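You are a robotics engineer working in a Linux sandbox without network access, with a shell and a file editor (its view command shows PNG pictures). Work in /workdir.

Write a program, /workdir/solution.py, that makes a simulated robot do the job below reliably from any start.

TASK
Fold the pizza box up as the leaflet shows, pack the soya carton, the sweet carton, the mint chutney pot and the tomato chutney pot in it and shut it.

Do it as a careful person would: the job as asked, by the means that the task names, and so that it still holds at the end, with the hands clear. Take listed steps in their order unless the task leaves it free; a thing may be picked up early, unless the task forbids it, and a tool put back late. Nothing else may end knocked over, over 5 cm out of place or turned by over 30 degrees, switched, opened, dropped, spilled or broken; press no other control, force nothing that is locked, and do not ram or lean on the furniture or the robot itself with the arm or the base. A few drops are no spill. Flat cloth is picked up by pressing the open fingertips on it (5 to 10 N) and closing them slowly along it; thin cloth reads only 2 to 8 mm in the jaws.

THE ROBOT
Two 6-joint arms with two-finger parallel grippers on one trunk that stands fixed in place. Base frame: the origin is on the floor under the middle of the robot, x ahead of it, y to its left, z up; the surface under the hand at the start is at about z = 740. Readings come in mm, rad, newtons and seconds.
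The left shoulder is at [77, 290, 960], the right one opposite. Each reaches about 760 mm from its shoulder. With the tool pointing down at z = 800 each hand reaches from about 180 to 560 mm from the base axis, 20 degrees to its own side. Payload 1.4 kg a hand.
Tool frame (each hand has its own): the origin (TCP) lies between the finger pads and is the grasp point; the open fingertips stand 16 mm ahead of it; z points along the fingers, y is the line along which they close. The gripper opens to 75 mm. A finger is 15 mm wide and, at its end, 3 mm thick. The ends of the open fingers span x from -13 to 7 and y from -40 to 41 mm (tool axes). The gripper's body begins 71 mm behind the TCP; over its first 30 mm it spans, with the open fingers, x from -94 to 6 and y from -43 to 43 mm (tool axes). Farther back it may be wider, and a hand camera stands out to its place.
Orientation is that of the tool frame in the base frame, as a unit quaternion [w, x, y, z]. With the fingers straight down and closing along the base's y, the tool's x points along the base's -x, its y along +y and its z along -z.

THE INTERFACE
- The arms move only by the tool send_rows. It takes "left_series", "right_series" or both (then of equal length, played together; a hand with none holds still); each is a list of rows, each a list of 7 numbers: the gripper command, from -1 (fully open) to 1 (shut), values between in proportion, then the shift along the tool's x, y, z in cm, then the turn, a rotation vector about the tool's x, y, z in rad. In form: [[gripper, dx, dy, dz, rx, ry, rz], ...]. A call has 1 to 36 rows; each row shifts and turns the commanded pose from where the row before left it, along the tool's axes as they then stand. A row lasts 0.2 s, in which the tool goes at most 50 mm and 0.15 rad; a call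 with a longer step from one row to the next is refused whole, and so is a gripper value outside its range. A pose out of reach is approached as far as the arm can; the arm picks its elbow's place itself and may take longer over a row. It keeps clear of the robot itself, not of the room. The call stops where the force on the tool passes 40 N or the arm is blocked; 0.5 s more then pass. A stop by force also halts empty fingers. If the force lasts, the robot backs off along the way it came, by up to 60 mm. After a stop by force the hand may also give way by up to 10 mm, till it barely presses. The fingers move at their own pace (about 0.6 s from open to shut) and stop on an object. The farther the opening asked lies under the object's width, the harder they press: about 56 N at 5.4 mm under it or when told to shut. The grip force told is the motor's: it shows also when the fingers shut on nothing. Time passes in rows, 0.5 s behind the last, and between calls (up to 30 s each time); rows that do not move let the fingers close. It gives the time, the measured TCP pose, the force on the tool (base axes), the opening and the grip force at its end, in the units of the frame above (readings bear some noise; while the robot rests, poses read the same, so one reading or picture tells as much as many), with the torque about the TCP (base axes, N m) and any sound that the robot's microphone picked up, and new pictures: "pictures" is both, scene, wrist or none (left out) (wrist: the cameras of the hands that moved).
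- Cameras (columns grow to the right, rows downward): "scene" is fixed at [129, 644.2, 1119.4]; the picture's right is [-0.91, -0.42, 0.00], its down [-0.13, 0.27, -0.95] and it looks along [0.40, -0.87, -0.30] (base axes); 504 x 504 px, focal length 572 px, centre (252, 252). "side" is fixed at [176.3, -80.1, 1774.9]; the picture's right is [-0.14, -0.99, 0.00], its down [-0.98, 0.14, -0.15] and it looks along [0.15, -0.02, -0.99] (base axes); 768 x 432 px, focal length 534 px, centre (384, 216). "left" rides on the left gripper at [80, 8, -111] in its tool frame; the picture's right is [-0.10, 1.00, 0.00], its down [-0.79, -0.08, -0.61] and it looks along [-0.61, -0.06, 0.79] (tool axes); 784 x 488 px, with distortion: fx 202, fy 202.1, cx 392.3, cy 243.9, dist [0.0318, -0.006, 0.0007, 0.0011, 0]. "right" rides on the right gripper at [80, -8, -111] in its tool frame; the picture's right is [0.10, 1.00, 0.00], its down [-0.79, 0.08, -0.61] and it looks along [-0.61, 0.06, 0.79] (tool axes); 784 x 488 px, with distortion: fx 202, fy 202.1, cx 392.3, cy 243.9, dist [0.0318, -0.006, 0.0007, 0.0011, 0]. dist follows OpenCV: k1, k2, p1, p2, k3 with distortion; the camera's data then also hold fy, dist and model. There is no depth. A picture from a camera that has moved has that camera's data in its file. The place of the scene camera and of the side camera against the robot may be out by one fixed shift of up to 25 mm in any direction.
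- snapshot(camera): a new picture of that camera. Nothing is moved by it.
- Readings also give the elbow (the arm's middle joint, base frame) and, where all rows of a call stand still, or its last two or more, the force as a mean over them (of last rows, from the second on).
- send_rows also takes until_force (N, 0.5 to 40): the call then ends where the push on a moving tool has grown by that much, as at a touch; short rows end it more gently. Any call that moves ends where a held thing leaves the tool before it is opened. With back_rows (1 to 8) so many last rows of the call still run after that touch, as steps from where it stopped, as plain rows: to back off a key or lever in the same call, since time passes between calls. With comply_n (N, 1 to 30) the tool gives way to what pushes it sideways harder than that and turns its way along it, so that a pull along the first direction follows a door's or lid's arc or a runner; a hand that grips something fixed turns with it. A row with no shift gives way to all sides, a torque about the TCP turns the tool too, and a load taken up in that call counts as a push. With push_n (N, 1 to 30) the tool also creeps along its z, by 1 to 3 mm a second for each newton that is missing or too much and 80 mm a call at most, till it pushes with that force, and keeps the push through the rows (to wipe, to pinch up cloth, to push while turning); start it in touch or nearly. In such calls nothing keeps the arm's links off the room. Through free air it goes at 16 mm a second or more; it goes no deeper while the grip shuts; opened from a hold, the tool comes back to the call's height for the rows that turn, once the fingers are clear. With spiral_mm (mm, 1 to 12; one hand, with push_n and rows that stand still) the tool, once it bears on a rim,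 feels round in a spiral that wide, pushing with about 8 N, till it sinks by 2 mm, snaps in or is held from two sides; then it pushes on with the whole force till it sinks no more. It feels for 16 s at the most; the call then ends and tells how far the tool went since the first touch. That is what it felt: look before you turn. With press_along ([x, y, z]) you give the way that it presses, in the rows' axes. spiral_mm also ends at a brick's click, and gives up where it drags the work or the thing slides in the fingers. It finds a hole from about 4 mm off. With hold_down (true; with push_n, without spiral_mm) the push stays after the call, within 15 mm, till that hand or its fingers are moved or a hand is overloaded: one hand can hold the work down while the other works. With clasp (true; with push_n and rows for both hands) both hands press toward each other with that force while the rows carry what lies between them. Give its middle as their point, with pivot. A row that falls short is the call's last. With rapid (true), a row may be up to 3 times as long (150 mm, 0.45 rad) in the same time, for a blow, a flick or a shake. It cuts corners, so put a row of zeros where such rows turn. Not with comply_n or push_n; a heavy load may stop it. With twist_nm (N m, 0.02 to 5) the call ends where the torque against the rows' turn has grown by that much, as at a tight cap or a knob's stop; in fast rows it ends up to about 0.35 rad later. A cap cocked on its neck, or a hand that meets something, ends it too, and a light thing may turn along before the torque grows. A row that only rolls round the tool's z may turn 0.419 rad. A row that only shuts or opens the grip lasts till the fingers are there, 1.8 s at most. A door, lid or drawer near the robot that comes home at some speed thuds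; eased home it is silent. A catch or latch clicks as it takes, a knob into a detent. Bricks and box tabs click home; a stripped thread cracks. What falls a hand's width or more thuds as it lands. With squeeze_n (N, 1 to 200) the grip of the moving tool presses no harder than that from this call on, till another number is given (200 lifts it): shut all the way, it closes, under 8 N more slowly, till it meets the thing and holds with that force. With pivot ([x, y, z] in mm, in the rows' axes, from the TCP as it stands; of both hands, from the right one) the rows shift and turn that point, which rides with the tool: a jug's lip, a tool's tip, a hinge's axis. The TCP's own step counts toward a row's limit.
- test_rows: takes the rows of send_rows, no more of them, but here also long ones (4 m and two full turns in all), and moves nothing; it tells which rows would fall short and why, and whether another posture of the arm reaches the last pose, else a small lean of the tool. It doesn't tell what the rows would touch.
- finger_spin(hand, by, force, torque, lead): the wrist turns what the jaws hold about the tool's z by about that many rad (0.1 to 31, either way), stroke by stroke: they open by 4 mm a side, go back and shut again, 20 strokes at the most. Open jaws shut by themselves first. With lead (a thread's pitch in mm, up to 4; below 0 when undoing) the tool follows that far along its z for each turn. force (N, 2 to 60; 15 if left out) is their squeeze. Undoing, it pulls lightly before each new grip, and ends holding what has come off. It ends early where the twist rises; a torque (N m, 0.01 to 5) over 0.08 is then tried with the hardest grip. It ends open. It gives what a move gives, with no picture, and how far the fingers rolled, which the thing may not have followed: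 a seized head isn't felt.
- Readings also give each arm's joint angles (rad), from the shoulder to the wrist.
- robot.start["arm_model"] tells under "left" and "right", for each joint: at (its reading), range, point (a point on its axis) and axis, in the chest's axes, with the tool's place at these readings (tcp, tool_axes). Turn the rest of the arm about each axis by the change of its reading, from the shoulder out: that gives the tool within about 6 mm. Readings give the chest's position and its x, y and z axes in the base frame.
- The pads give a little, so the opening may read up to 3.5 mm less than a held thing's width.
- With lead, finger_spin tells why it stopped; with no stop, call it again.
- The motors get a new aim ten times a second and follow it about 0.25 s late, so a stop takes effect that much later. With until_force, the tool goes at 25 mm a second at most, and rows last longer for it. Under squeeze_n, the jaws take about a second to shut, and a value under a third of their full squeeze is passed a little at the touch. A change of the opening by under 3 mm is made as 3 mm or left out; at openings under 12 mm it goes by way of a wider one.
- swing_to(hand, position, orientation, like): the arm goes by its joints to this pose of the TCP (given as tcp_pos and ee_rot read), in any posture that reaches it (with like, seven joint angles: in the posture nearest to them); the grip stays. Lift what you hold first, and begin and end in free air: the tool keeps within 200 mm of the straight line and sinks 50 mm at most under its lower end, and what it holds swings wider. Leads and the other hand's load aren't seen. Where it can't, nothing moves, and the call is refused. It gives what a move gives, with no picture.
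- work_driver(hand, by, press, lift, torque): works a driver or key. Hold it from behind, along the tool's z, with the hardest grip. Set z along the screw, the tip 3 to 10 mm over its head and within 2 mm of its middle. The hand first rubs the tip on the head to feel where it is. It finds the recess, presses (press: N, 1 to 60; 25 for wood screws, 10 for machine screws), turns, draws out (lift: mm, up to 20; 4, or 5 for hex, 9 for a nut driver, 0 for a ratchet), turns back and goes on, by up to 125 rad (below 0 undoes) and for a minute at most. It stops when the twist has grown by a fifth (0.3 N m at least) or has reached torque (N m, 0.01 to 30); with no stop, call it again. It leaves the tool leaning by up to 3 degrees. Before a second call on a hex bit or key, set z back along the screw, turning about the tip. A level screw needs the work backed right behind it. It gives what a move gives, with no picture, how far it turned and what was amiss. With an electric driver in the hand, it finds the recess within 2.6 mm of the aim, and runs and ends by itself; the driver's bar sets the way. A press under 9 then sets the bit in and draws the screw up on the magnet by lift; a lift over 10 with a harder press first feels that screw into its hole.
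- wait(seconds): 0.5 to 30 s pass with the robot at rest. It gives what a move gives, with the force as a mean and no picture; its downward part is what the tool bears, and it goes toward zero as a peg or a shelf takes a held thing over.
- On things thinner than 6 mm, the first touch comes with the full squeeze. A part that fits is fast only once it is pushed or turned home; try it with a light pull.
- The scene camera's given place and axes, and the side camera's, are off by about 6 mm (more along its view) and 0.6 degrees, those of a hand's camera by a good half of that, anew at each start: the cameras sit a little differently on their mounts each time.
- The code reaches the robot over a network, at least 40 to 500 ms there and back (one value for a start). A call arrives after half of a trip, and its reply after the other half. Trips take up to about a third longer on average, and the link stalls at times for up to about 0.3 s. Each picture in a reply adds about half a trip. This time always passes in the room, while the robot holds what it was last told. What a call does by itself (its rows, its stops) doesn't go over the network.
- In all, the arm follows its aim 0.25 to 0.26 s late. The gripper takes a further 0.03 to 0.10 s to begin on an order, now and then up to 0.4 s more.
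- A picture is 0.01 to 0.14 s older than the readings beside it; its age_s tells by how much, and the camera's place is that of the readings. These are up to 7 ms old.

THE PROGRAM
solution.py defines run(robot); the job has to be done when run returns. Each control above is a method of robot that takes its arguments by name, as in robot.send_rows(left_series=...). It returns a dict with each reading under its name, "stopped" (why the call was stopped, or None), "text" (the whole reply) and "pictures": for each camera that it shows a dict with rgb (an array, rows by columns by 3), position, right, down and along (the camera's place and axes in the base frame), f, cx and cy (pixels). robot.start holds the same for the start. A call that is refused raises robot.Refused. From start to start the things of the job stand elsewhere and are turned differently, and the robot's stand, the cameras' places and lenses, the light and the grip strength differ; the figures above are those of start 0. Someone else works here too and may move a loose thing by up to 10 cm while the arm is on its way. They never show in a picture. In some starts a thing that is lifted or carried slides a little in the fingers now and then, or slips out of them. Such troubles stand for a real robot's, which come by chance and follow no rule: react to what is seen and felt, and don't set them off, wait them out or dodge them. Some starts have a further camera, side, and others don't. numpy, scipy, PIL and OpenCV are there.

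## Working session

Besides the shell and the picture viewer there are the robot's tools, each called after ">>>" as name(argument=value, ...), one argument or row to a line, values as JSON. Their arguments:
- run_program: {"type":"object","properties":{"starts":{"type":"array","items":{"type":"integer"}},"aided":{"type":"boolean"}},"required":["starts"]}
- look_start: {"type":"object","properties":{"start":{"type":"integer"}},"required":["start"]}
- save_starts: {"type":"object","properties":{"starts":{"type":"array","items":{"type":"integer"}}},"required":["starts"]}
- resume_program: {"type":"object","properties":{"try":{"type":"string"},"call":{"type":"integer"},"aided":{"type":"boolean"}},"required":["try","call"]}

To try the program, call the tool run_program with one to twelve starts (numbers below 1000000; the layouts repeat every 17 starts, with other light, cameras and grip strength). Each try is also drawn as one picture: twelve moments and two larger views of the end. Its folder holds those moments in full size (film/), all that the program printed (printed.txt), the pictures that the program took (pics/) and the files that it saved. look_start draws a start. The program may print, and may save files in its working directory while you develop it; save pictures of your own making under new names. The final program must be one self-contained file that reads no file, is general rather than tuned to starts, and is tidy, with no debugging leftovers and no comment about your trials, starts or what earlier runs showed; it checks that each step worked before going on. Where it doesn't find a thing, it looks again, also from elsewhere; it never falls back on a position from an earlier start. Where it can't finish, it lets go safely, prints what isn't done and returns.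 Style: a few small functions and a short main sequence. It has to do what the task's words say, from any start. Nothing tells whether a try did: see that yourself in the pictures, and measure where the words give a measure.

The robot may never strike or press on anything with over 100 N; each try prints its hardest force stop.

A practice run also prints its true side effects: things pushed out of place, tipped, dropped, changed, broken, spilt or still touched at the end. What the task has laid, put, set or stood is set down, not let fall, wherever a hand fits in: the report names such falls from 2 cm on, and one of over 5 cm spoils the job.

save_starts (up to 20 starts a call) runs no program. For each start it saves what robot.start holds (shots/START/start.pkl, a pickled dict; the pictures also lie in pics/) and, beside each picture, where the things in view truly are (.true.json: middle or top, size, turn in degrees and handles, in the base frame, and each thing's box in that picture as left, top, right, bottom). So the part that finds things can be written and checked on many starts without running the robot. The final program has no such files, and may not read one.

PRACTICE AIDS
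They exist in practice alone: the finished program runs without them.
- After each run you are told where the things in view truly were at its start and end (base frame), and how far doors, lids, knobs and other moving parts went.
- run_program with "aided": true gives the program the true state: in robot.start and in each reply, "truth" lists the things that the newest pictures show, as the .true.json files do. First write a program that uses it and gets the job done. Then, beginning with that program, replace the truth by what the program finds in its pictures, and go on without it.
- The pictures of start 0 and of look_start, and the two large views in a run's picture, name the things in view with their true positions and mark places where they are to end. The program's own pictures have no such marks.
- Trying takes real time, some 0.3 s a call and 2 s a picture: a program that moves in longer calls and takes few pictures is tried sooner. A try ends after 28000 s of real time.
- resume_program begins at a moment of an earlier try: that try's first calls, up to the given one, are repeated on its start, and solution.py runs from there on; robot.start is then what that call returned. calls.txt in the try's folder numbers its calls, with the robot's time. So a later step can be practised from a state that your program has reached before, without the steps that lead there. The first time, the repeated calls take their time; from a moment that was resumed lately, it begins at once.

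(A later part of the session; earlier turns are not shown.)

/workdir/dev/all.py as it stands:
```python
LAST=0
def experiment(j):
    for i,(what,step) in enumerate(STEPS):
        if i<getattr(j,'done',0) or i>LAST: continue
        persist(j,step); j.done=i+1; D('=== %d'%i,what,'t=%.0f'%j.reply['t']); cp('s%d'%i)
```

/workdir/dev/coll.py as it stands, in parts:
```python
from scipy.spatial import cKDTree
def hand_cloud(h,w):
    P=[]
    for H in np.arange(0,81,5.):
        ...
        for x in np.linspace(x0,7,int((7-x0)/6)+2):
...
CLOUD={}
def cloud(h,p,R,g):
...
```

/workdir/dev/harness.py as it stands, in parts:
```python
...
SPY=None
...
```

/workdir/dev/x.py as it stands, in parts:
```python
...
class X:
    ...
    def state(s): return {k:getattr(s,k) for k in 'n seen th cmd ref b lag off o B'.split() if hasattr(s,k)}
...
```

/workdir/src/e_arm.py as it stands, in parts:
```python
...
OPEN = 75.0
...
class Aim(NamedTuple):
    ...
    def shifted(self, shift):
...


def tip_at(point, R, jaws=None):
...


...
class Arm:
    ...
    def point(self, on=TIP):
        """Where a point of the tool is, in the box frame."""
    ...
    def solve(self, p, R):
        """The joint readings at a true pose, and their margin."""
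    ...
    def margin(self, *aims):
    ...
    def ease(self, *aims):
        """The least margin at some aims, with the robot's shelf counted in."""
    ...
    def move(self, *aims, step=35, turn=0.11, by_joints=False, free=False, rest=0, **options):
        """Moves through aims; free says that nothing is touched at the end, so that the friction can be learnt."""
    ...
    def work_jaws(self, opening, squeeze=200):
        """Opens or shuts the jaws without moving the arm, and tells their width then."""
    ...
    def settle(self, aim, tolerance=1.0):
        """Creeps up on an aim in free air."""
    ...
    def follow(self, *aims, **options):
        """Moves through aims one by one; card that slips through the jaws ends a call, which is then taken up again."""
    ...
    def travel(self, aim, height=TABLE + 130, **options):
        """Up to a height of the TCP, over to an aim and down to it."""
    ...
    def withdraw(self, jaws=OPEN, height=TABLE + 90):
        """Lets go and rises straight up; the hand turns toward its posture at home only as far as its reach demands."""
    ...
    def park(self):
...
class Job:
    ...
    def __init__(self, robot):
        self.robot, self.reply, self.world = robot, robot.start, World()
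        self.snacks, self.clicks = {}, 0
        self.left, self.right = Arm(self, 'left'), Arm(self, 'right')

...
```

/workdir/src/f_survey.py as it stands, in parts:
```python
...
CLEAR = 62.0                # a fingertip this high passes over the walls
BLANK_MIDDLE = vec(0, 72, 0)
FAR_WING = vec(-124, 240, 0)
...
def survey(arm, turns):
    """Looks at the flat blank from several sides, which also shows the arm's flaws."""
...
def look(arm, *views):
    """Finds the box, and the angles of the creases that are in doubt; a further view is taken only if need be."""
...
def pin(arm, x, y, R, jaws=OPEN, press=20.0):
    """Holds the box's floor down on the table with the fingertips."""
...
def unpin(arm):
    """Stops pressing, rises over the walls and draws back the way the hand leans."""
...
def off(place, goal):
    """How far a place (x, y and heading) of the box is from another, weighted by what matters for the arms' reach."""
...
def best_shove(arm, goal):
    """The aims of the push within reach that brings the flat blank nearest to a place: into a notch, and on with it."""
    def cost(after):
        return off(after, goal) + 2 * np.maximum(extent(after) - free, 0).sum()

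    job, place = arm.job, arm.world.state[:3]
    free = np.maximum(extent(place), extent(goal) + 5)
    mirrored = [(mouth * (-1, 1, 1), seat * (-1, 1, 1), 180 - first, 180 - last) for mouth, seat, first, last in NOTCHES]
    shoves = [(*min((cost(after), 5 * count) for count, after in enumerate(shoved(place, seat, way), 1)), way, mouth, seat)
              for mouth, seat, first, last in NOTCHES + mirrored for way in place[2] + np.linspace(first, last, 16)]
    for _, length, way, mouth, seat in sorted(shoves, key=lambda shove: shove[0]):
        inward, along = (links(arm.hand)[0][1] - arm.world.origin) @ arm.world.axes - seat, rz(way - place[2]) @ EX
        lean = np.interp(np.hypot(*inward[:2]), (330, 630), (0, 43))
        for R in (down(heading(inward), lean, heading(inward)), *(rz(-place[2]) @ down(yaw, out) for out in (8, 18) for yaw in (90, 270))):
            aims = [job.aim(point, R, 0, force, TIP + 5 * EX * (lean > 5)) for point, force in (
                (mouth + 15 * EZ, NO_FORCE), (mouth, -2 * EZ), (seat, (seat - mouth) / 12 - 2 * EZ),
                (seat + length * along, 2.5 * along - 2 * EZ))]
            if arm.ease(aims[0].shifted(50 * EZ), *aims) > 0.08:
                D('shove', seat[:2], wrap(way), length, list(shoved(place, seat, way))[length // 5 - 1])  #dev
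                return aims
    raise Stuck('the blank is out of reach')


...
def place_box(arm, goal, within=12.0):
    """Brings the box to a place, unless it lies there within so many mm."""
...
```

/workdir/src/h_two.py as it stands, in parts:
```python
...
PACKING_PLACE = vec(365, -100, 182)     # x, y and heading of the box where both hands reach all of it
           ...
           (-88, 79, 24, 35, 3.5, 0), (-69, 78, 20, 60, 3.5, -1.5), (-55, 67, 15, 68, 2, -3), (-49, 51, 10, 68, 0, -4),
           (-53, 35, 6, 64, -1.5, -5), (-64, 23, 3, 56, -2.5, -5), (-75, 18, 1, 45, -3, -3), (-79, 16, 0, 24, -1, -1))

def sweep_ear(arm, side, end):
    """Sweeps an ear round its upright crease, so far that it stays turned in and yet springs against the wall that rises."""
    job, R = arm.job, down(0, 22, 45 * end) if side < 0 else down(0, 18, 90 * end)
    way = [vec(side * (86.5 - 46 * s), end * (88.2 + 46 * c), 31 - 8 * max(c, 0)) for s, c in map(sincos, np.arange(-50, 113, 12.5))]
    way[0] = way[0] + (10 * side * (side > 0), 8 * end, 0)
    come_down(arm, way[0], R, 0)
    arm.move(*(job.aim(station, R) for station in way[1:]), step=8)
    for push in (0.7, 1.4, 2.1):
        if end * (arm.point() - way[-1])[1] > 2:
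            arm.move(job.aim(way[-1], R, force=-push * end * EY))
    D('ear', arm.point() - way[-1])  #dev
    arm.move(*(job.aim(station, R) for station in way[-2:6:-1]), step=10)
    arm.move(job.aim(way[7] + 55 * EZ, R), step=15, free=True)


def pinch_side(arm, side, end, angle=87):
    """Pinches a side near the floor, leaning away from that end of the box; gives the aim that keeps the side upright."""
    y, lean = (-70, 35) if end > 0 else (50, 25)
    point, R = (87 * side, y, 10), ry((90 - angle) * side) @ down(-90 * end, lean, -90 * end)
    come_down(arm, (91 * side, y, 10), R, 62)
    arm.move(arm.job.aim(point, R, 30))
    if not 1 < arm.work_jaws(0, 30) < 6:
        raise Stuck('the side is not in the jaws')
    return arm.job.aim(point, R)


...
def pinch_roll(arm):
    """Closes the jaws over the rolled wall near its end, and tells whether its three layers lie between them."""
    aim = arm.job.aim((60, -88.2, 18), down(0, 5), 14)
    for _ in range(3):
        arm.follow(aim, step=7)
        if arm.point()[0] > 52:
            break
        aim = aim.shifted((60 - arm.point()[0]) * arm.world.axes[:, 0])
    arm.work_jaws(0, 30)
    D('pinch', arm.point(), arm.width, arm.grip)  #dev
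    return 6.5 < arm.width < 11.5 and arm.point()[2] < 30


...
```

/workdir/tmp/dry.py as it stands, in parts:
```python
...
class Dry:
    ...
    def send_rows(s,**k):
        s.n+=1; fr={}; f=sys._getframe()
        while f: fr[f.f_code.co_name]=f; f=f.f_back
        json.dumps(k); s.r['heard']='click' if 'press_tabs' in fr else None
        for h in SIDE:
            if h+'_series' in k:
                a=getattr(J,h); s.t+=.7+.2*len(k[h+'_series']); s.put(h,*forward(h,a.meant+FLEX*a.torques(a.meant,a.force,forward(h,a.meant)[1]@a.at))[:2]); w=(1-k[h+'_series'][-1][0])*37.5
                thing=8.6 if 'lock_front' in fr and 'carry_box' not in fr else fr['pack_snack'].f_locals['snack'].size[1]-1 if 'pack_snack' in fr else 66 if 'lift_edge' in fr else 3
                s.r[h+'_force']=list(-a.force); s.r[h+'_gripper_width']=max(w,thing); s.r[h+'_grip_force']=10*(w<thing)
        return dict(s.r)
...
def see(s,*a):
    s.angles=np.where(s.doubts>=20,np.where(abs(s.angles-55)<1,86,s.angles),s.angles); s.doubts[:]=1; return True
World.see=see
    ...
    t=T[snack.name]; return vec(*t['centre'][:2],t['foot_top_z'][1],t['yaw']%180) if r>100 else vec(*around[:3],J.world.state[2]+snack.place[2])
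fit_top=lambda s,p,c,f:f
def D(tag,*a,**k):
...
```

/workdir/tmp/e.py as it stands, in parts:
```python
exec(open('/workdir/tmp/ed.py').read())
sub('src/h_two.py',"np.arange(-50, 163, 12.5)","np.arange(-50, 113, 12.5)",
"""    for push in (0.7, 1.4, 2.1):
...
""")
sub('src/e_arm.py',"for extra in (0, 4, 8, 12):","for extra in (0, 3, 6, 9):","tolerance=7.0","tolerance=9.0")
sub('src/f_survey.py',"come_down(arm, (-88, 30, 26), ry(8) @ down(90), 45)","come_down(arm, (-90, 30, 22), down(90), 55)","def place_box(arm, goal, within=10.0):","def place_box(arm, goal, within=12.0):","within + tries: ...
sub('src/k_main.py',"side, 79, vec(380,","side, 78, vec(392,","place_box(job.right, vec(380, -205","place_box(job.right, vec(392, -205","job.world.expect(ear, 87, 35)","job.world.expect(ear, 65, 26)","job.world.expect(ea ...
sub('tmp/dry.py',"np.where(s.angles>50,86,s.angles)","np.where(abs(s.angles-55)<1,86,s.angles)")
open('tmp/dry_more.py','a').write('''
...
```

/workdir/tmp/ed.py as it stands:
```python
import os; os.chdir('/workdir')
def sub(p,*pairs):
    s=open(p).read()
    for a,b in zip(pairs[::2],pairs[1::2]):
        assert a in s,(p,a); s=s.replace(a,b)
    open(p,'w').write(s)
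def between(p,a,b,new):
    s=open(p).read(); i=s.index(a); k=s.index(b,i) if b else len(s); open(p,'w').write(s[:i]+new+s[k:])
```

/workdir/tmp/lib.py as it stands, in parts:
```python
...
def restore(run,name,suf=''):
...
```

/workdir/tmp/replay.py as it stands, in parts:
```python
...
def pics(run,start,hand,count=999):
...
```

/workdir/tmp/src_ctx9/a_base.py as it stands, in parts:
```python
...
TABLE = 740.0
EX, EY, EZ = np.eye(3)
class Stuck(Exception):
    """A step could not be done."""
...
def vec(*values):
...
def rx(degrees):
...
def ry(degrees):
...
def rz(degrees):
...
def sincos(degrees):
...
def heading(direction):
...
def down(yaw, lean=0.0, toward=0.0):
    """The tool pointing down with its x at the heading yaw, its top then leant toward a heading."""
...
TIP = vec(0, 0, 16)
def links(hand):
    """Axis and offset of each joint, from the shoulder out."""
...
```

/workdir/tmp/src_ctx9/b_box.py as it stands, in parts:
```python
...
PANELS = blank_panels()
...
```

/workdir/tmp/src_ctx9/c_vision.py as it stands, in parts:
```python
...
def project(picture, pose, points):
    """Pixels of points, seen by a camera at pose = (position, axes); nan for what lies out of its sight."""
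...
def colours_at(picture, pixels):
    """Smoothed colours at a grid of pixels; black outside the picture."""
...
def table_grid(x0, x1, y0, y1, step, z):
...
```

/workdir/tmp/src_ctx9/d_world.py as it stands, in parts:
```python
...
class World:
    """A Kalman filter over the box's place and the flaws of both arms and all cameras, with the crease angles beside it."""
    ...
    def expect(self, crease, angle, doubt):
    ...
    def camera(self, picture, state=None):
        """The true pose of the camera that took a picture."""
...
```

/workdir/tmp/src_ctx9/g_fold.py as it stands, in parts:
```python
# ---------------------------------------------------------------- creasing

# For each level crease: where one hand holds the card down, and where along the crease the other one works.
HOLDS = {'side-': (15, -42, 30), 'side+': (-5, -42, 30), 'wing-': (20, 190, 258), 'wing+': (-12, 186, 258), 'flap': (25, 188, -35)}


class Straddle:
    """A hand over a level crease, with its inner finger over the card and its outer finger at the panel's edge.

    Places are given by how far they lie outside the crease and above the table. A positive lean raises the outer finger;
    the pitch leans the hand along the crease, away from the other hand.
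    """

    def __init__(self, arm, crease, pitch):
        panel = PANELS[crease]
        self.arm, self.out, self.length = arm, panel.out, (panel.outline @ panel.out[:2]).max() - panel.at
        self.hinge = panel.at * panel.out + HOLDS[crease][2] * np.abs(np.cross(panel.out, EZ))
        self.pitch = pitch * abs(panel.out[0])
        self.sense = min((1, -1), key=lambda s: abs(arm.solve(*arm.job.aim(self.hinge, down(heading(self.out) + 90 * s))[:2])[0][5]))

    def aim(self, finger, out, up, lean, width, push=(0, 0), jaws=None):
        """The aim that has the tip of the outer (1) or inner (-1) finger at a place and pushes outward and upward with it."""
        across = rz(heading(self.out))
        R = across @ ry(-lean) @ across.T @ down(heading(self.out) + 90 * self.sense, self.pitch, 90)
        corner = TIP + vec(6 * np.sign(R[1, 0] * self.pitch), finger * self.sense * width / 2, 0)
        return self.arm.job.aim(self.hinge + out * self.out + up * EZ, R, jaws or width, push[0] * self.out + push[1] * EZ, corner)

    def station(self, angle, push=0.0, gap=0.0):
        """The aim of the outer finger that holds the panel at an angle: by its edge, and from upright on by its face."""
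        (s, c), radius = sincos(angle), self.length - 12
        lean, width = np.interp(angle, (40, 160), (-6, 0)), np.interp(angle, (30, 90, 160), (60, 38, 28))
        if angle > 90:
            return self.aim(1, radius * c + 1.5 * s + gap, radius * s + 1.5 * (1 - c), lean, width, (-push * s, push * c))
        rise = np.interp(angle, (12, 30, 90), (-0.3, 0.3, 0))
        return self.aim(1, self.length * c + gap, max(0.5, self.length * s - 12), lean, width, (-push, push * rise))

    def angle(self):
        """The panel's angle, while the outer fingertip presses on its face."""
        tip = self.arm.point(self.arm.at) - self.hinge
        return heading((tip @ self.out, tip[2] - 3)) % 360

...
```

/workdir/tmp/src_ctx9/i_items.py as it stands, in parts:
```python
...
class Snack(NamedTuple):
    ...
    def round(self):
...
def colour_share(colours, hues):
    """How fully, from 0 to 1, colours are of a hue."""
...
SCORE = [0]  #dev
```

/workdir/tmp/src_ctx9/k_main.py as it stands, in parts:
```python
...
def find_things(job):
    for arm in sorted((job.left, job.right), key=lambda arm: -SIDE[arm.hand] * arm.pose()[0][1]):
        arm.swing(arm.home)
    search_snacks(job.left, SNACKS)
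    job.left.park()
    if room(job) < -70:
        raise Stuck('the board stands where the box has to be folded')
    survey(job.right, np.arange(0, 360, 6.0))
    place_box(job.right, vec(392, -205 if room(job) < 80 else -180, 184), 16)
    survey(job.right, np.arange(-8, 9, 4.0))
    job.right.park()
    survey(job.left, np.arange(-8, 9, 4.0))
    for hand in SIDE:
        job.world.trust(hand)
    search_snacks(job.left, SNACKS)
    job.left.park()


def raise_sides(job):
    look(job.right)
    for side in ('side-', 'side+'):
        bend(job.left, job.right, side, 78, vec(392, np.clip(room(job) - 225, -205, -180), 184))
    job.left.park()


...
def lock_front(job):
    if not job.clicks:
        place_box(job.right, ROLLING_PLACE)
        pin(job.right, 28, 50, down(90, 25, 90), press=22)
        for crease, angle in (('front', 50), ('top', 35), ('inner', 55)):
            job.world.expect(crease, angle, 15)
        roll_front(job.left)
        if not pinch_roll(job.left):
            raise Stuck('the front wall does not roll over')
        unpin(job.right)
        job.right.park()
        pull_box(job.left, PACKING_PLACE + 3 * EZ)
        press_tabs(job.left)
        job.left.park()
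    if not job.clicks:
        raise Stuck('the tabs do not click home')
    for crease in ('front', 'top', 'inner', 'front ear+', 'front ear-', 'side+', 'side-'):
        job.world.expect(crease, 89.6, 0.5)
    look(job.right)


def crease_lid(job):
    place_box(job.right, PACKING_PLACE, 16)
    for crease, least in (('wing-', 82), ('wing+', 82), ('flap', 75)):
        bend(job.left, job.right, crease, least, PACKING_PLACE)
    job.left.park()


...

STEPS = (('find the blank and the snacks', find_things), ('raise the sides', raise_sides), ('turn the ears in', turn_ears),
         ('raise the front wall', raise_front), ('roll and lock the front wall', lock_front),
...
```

```bash
cd /workdir && cp tmp/src_ctx9/e_arm.py tmp/src_ctx9/f_survey.py src/ && python3 - <<'E'
exec(open('/workdir/tmp/ed.py').read())
sub('src/f_survey.py',"if arm.ease(aims[0].shifted(50 * EZ), *aims) > 0.08:","if aims[1].p[0] > TABLE_EDGE and arm.ease(aims[0].shifted(50 * EZ), *aims) > 0.08:",
"BLANK_MIDDLE =","TABLE_EDGE = 262.0          # beyond this x there is always table\nBLANK_MIDDLE =")
open('src/g_fold.py','w').write('''

# ---------------------------------------------------------------- creasing

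# For each level crease: x and y where one hand holds the card down, and where along the crease the other lifts and folds.
HOLDS = {'side-': (15, -42, 65, 30), 'side+': (-5, -42, 65, 30), 'wing-': (20, 190, 272, 258), 'wing+': (-12, 186, 272, 258),
         'flap': (25, 188, -35, -35)}


class Straddle:
    """A hand over a level crease, with its inner finger over the card and its outer finger at the panel's edge.

    Places are given by how far they lie outside the crease and above the table. A positive lean raises the outer finger;
    the pitch leans the hand along the crease, away from the other hand.
    """

    def __init__(self, arm, crease, along, pitch):
        panel = PANELS[crease]
        self.arm, self.out, self.length = arm, panel.out, (panel.outline @ panel.out[:2]).max() - panel.at
        self.hinge = panel.at * panel.out + along * np.abs(np.cross(panel.out, EZ))
        self.pitch = pitch * abs(panel.out[0])
        self.sense = min((1, -1), key=lambda s: abs(arm.solve(*arm.job.aim(self.hinge, down(heading(self.out) + 90 * s))[:2])[0][5]))

    def aim(self, finger, out, up, lean, width, push=(0, 0), jaws=None):
        """The aim that has the tip of the outer (1) or inner (-1) finger at a place and pushes outward and upward with it."""
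        across = rz(heading(self.out))
        R = across @ ry(-lean) @ across.T @ down(heading(self.out) + 90 * self.sense, self.pitch, 90)
        corner = TIP + vec(6 * np.sign(R[1, 0] * self.pitch), finger * self.sense * width / 2, 0)
        return self.arm.job.aim(self.hinge + out * self.out + up * EZ, R, jaws or width, push[0] * self.out + push[1] * EZ, corner)

    def station(self, angle, push=0.0, gap=0.0, climb=0.0):
        """The aim of the outer finger that holds the panel at an angle: by its edge, and from upright on by its face."""
        (s, c), radius = sincos(angle), self.length - 12
        lean, width = np.interp(angle, (40, 160), (-6, 0)), np.interp(angle, (30, 90, 160), (60, 40, 30))
        if angle > 90:
            return self.aim(1, radius * c + 1.5 * s + gap, radius * s + 1.5 * (1 - c), lean, width, push * vec(-s, c) + climb * vec(c, s))
        rise = np.interp(angle, (12, 30, 90), (-0.2, 0.3, 0.1))
        return self.aim(1, self.length * c + gap, max(1.5, self.length * s - 12), lean, width, (-push, push * rise + climb))

    def contact(self):
        """The angle at which the outer finger holds the panel, and how much nearer the crease than meant its tip lies."""
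        tip = self.arm.point(self.arm.at) - self.hinge
        out, up = tip @ self.out, tip[2]
        if out < 0:
            return heading((out, up - 3)) % 360, self.length - 12 - np.hypot(out, up - 3)
        angle = np.degrees(np.arccos(min(out / self.length, 0.95)))
        return angle, self.length * sincos(angle)[0] - 12 - up

    def descend(self, aim):
        high = aim._replace(p=vec(*aim.p[:2], TABLE + CLEAR + 20))
        self.arm.travel(high, height=0, squeeze_n=200)
        self.arm.settle(high, 4)
        self.arm.move(aim, step=15, free=True)
        self.arm.settle(aim, 2)

    def lift_edge(self):
        """Stands on the inner finger, takes the flat panel's edge with the very tip of the outer one and leans over with it.

        Tells whether the edge went so far that it stays clear of the table.
        """
        def stand(lean, drag, jaws=self.length - 6):
            return self.aim(-1, foot, 2.5, lean, max(jaws, arm.width - 1), (-drag, -23), jaws)

        arm, foot = self.arm, self.length + 7 - OPEN
        self.descend(self.aim(-1, foot, 9, 1, OPEN))
        arm.move(self.aim(-1, foot, 0.5, 1, OPEN), stand(1, 2, OPEN), stand(-4.3, 2, OPEN), step=4)
        arm.follow(stand(-4.3, 5), squeeze_n=8, rest=3)
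        arm.follow(stand(-2, 7), turn=0.01)
        for lean, turn in ((1, 0.015), (18, 0.06), (27, 0.07)):
            arm.follow(stand(lean, 7.5), turn=turn, squeeze_n=12)
            if arm.grip < 2:
                break
        D('edge', lean, arm.width, arm.grip)  #dev
        arm.follow(stand(min(lean, 8), 0, OPEN), self.aim(-1, foot, 12, 2, OPEN), squeeze_n=200)
        return lean > 20

    def fold_over(self, rest, peak):
        """Sweeps a raised panel upright, presses it on step by step to the peak angle and lets it spring back."""
        arm, start, push = self.arm, max(12, rest - 15), 3.5
        self.descend(self.station(start, gap=9).shifted(3 * EZ))
        arm.move(self.station(start, gap=6), *(self.station(angle, 5 if rest < 40 else np.interp(angle - rest, (0, 30), (0, 3)))
                                               for angle in np.arange(start, max(rest + 25, 75), 10)), step=5)
        angle, low = self.contact()
        trace = [round(angle), round(low)]  #dev
        for _ in range(14):
            if angle > peak - 3 or push > 12:
                break
            arm.move(self.station(min(angle + 18, peak), push, climb=np.clip(0.12 * low, -1.5, 2.5)), step=6)
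            before, (angle, low) = angle, self.contact()
            push += 1.5 * (angle < before + 7)
            trace += [round(angle), round(low)]  #dev
        D('peak', *[f'{a}/{b}' for a, b in zip(trace[::2], trace[1::2])], push)  #dev
        arm.move(*map(self.station, np.linspace(angle, min(angle, 75), 5)), self.aim(1, 20, CLEAR, 0, 48), step=12, free=True)


def bend(holder, folder, crease, least, place):
    """Lifts a flat panel's edge and folds the panel over, with the card held down, till it rests at the least angle or more."""
    world, (x, y, lift_at, fold_at) = folder.world, HOLDS[crease]
    for more in range(0, 24, 4):
        rest = world.angle(crease)
        if rest > least - more / 2:
            return
        if off(world.state[:3], place) > 24:
            holder.park()
            place_box(folder, place)
        lifter, sweeper = Straddle(folder, crease, lift_at, 0), Straddle(folder, crease, fold_at, 28)
        folder.travel(sweeper.station(90).shifted(vec(0, -40, 70)), height=0)
        pin(holder, x, y, down(-80, 47, -70) if PANELS[crease].parent == 'lid' else rx(34) @ down(0, 10), 0, 20)
        world.expect(crease, 10, 5)
        if rest > 20 or any(lifter.lift_edge() for _ in range(2)):
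            world.expect(crease, 58, 24)
            sweeper.fold_over(rest, min(least + 72 + more, 170))
        unpin(holder)
        look(folder, sweeper.aim(1, -10, 100, 0, OPEN))
    raise Stuck(f'the {crease} panel does not stay up')


''')
sub('src/h_two.py',"np.arange(-50, 113, 12.5)","np.linspace(-50, 156, 17)",
"""    arm.work_jaws(0, 30)
    D('pinch', arm.point(), arm.width, arm.grip)  #dev
""","""    for press in (2, 4, 6):
        if arm.work_jaws(0, 25 + 5 * press) < 11.5:
            break
        D('jam', arm.point(), arm.width, arm.grip)  #dev
        arm.work_jaws(arm.width + 8)
        arm.follow(aim.shifted(-7 * EZ)._replace(jaws=None, force=-press * EZ))
    arm.work_jaws(0, 40)
    D('pinch', arm.point(), arm.width, arm.grip)  #dev
""","(-75, 18, 1, 45, -3, -3), (-79, 16, 0, 24, -1, -1)","(-74, 16, 1, 45, -3, -4), (-79, 14, 0, 24, -1, -2)","(60, -88.2, 18), down(0, 5), 14","(60, -88.2, 16), down(0, 5), 14")
sub('src/k_main.py',"        pin(job.right, 28, 50, down(90, 25, 90), press=22)\n","        hold = pinch_side(job.right, 1, -1, 91)\n        job.right.move(hold._replace(force=-20 * EZ))\n",
"        unpin(job.right)\n        job.right.park()\n        pull","        job.right.follow(hold)\n        job.right.withdraw(45, TABLE + 100)\n        job.right.park()\n        pull",
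"side, 78, vec","side, 75, vec","(('wing-', 82), ('wing+', 82), ('flap', 75))","(('wing-', 86), ('wing+', 86), ('flap', 88))",
"    survey(job.right, np.arange(0, 360, 6.0))\n","    survey(job.right, np.arange(96, 265, 6.0) - job.world.state[2])\n    if job.towel is None:\n        job.towel = find_towel(job.right, beside_blank(job.world))\n",
"def raise_sides(job):",'''def return_towel(job):
    """A towel that lay on the blank's edge has come along with it; it goes back to where it was."""
    if job.towel is None:
        return
    for first in (True, False, False):
        found = find_towel(job.right, (job.towel + beside_blank(job.world)) / 2 if first else job.towel)
        if found is None or np.linalg.norm(found - job.towel) < (35 if first else 22):
            break
        pin(job.left, 0, 0, rx(34) @ down(0, 10), 0)
        move_towel(job.right, found, job.towel)
        unpin(job.left)
    job.left.park()


def raise_sides(job):''',"('raise the sides', raise_sides), ('turn","('put the towel back', return_towel),\n         ('raise the sides', raise_sides), ('turn")
sub('src/e_arm.py',"self.snacks, self.clicks = {}, 0","self.snacks, self.towel, self.clicks = {}, None, 0")
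open('src/j_towel.py','w').write('''

# ---------------------------------------------------------------- the towel

def beside_blank(world):
    return world.origin + world.axes @ vec(-180, 250, 20)


def reaching(arm, point, lean, jaws):
    """The aim of a hand that points away from its shoulder, with its fingertips at a point."""
    inward = heading(links(arm.hand)[0][1] - point)
    return tip_at(point, down(inward, lean, inward), jaws)


def towel_middle(picture, camera, around):
    """The middle of the biggest patch of red checks near a point; None if there is none."""
    grid = table_grid(-300, 300, -300, 300, 3, 0) + around
    red = (colour_share(colours_at(picture, project(picture, camera, grid)), (-8, 24)) > 0.4).astype(np.uint8)
    _, _, patches, middles = cv2.connectedComponentsWithStats(cv2.morphologyEx(red, cv2.MORPH_CLOSE, np.ones((15, 15))))
    area, column, row = max(zip(patches[1:, cv2.CC_STAT_AREA], *middles[1:].T), default=(0, 0, 0))
    SCORE[0] = area  #dev
    return grid[round(row), round(column)] if area > 600 else None


def find_towel(arm, around):
    """Looks for the towel near a point, from as nearly above it as the arm reaches."""
    inward = rz(heading(links(arm.hand)[0][1] - around)) @ EX
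    views = [reaching(arm, around + back * inward + 230 * EZ, lean, OPEN) for back in range(-60, 200, 20) for lean in (45, 60)]
    picture = arm.picture(max(views, key=lambda view: min(arm.ease(view), 0.1) - (view.p[0] > 640)))
    found = towel_middle(picture, arm.world.camera(picture), around)
    D('towel', found, SCORE[0], SPY.T.get('towel', {}).get('centre'))  #dev
    return found


def move_towel(arm, start, goal):
    """Takes the crumpled towel a little before its middle and draws it over the table."""
    def hold(middle, height, jaws=None):
        return reaching(arm, middle + back * inward + height * EZ, 44, jaws)

    inward = rz(heading(links(arm.hand)[0][1] - goal)) @ EX
    for back in range(25, 70, 5):
        if arm.margin(hold(goal, 70)) > 0.06:
            break
    arm.travel(hold(start, 80, OPEN), squeeze_n=200)
    arm.move(hold(start, -4), step=12)
    D('towel grip', arm.work_jaws(0, 25), back)  #dev
    arm.follow(hold(start, 12), hold(goal, 12), hold(goal, -2), step=15)
    D('towel there', arm.width)  #dev
    arm.work_jaws(OPEN)
    arm.move(hold(goal, 85).shifted(50 * inward), step=15, free=True)
''')
sub('dev/all.py',"LAST=0","LAST=99")
sub('tmp/dry.py',"np.where(abs(s.angles-55)<1,86,s.angles)","np.where(abs(s.angles-58)<1,89,s.angles)","fit_top=lambda","towel_middle=lambda p,c,a:beside_blank(J.world) if J.towel is None or np.abs(a-J.towel).max()>1 else a\nclass SPY: T={}\nfit_top=lambda","8.6 if 'lock_front' in fr and 'carry_box' not in fr","8.6 if 'lock_front' in fr and h=='left'")
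E
python3 tmp/dry.py 8 14 13 0 7
```

```text
24 58 | 40 98 | 94 203 | 159 357 | 190 416 | 226 479 | 306 634 | 322 674 | 354 729 | 370 767 | 8
18 44 | 34 82 | 88 187 | 153 341 | 184 400 | 220 463 | 300 618 | 316 658 | 348 714 | 364 751 | 14
6 17 | 8 21 | 62 127 | 127 281 | 158 339 | 194 402 | 274 558 | 290 598 | 322 663 | 338 700 | 13
30 69 | 46 106 | 100 228 | 165 381 | 196 441 | 239 517 | 319 673 | 335 713 | 367 774 | 383 811 | 0
18 46 | 34 82 | 88 188 | 153 343 | 184 403 | 227 480 | 307 636 | 323 676 | 355 732 | 371 769 | 7
CLAMP {'side- pin': -28, 'side+ lift_edge': -22, ' pull_box': -5, ' pin': -9, ' unpin': -2, ' tuck_lid': -6, 'side- unpin': -20, 'side+ pin': -4, 'side+ descend': -4, ' pick': -13}
WALL  lpin 10 |  lunpin 11 | side+ lpin 15 | side+ lunpin 16 |  lpress_tabs 1 | wing- lpin 14 | wing- lunpin 15 | wing+ lpin 14 | wing+ lunpin 15 | flap lpin 14 | flap lunpin 15
 travel 41 0.02 | side- lift_edge 23 0.45 | side+ lift_edge 24 0.39 |  sweep_ear 22 0.17 |  lift_front 15 0.25 | wing- lift_edge 6 0.57 | wing+ lift_edge 1 0.56
```

```bash
cd /workdir && cat > tmp/q.py <<'E'
exec(open('/workdir/tmp/replay.py').read()); exec(open('dev/coll.py').read())
j=restore(77,'s3','start13'); W=j.world; W.state[3:]=0; W.state[:3]=PACKING_PLACE
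for c,pins in(('wing-',[(20,190),(35,190),(20,175),(35,175)]),('wing+',[(-12,186),(-25,180),(-12,172),(-28,172)]),('flap',[(25,188),(25,175)])):
  for xy in pins:
    p=j.aim((*xy,2.5),down(-80,47,-70),0); T=cKDTree(cloud('left',p.p,p.R,1)); h=Straddle(j.right,c,282 if c!='flap' else -35,0); s0=h.sense; o=[]
    for h.sense in(s0,-s0):
        o+=['|']+['%.0f'%T.query(cloud('right',*h.aim(-1,h.length-68,2.5,l,52)[:2],-.5))[0].min() for l in(0,18,27)]+['%.2f'%j.right.margin(*(h.aim(-1,h.length-68,2.5,l,52) for l in(0,27)))]
    print(c,xy,'%.2f'%j.left.margin(p),s0,*o)
for run,s in((81,8),(81,14),(81,15),(78,4),(77,5)):
    P=pics(run,s,'right',8); W=restore(run,'end',f'start{s}').world
    if s==15: W=World()
    for p in P[0],P[3],P[6],P[7]:
        print(s,towel_middle(p,W.camera(p),vec(640,-300,760)),SCORE[0],end='; ')
    print()
E
python3 tmp/q.py
```

```text
wing- (20, 190) 0.24 1 | 54 11 4 0.78 | 32 13 2 0.35
wing- (35, 190) 0.28 1 | 69 26 7 0.78 | 46 23 11 0.35
wing- (20, 175) 0.33 1 | 57 20 12 0.78 | 37 15 7 0.35
wing- (35, 175) 0.37 1 | 72 31 18 0.78 | 50 29 16 0.35
wing+ (-12, 186) 0.17 -1 | 24 5 3 0.53 | 3 1 1 0.28
wing+ (-25, 180) 0.16 -1 | 38 8 5 0.53 | 3 2 1 0.28
wing+ (-12, 172) 0.25 -1 | 31 5 2 0.53 | 5 2 2 0.28
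wing+ (-28, 172) 0.20 -1 | 44 12 2 0.53 | 7 4 2 0.28
flap (25, 188) 0.26 -1 | 82 57 36 0.83 | 58 25 10 -0.94
flap (25, 175) 0.34 -1 | 93 67 48 0.83 | 71 38 20 -0.94
8 None 28; 8 None 63; 8 None 214; 8 [ 649. -408.  760.] 2440; 
14 [ 673. -249.  760.] 1422; 14 [ 685. -228.  760.] 884; 14 [ 580. -378.  760.] 730; 14 [ 556. -369.  760.] 2562; 
15 None 61; 15 None 196; 15 None 78; 15 [ 730. -201.  760.] 1122; 
4 None 56; 4 [ 640. -381.  760.] 1305; 4 None 507; 4 None 32; 
5 None 81; 5 None 380; 5 None 241; 5 None 285; 
```

```bash
cd /workdir && python3 - <<'E'
exec(open('/workdir/tmp/ed.py').read())
sub('src/g_fold.py',"'wing-': (20, 190, 272, 258), 'wing+': (-12, 186, 272, 258)","'wing-': (20, 160, 280, 232), 'wing+': (-35, 156, 280, 225)")
sub('src/j_towel.py',"> 0.4)","> 0.15)")
sub('tmp/q.py',"for c,pins in((","for c,pins in() and ((")
E
python3 tmp/dry.py 8 13; python3 tmp/q.py
```

```text
24 58 | 40 98 | 94 203 | 159 357 | 190 416 | 226 479 | 306 634 | 322 674 | 354 729 | 370 767 | 8
6 17 | 8 21 | 62 127 | 127 281 | 158 339 | 194 402 | 274 558 | 290 598 | 322 663 | 338 700 | 13
CLAMP {'side- pin': -9, 'side+ lift_edge': -12, ' pull_box': -5, ' pin': -9, ' unpin': -2, ' tuck_lid': -6}
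WALL  lpin 10 |  lunpin 11 | side+ lpin 15 | side+ lunpin 16 |  lpress_tabs 1 | wing- lpin 3 | wing- lunpin 5 | wing+ lpin 14 | wing+ lunpin 15 | flap lpin 14 | flap lunpin 15
side- lift_edge 23 0.45 | side+ lift_edge 24 0.44 |  sweep_ear 22 0.29 |  lift_front 15 0.48 | wing- lift_edge 23 0.55 | wing+ lift_edge 13 0.58
8 [ 739. -234.  760.] 1859; 8 [ 748. -204.  760.] 1020; 8 None 550; 8 [ 649. -408.  760.] 2505; 
14 [ 679. -252.  760.] 2117; 14 [ 685. -225.  760.] 1448; 14 [ 589. -354.  760.] 1460; 14 [ 556. -369.  760.] 2699; 
15 [ 787. -246.  760.] 2233; 15 [ 790. -201.  760.] 1563; 15 [ 787. -249.  760.] 2489; 15 [ 733. -204.  760.] 1410; 
4 None 504; 4 [ 640. -366.  760.] 2204; 4 [ 616. -387.  760.] 845; 4 None 391; 
5 [ 625. -270.  760.] 1142; 5 [ 625. -306.  760.] 1139; 5 [ 625. -255.  760.] 964; 5 [ 607. -336.  760.] 760; 
```

```bash
cd /workdir && python3 - <<'E'
exec(open('/workdir/tmp/ed.py').read())
sub('src/g_fold.py',"'wing-': (20, 160, 280, 232)","'wing-': (24, 176, 282, 244)")
E
python3 tmp/dry.py 2 10 16 1 15; ./mk all
```

```text
EXC Stuck('the box does not slide') ['find_things:20', 'place_box:162']
2
12 29 | 28 66 | 82 172 | 147 327 | 178 387 | 221 464 | 301 619 | 317 659 | 349 719 | 365 756 | 10
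EXC Stuck('the box does not slide') ['find_things:20', 'place_box:162']
16
12 31 | 28 68 | 82 174 | 147 328 | 178 386 | 214 449 | 294 605 | 310 644 | 342 707 | 358 745 | 1
24 59 | 40 96 | 94 201 | 159 355 | 190 414 | 226 477 | 306 632 | 322 672 | 354 731 | 370 768 | 15
CLAMP {'side- pin': -4, 'side+ lift_edge': -12, ' pull_box': -5, ' pin': -9, ' unpin': -2, ' pick': -9, ' tuck_lid': -6}
WALL  lpin 10 |  lunpin 11 | side+ lpin 15 | side+ lunpin 16 |  lpress_tabs 1 | wing- lpin 10 | wing- lunpin 11 | wing+ lpin 14 | wing+ lunpin 15 | flap lpin 14 | flap lunpin 15
side- lift_edge 23 0.44 | side+ lift_edge 24 0.43 |  sweep_ear 22 0.17 |  lift_front 15 0.25 | wing- lift_edge 15 0.54 | wing+ lift_edge 13 0.58
```

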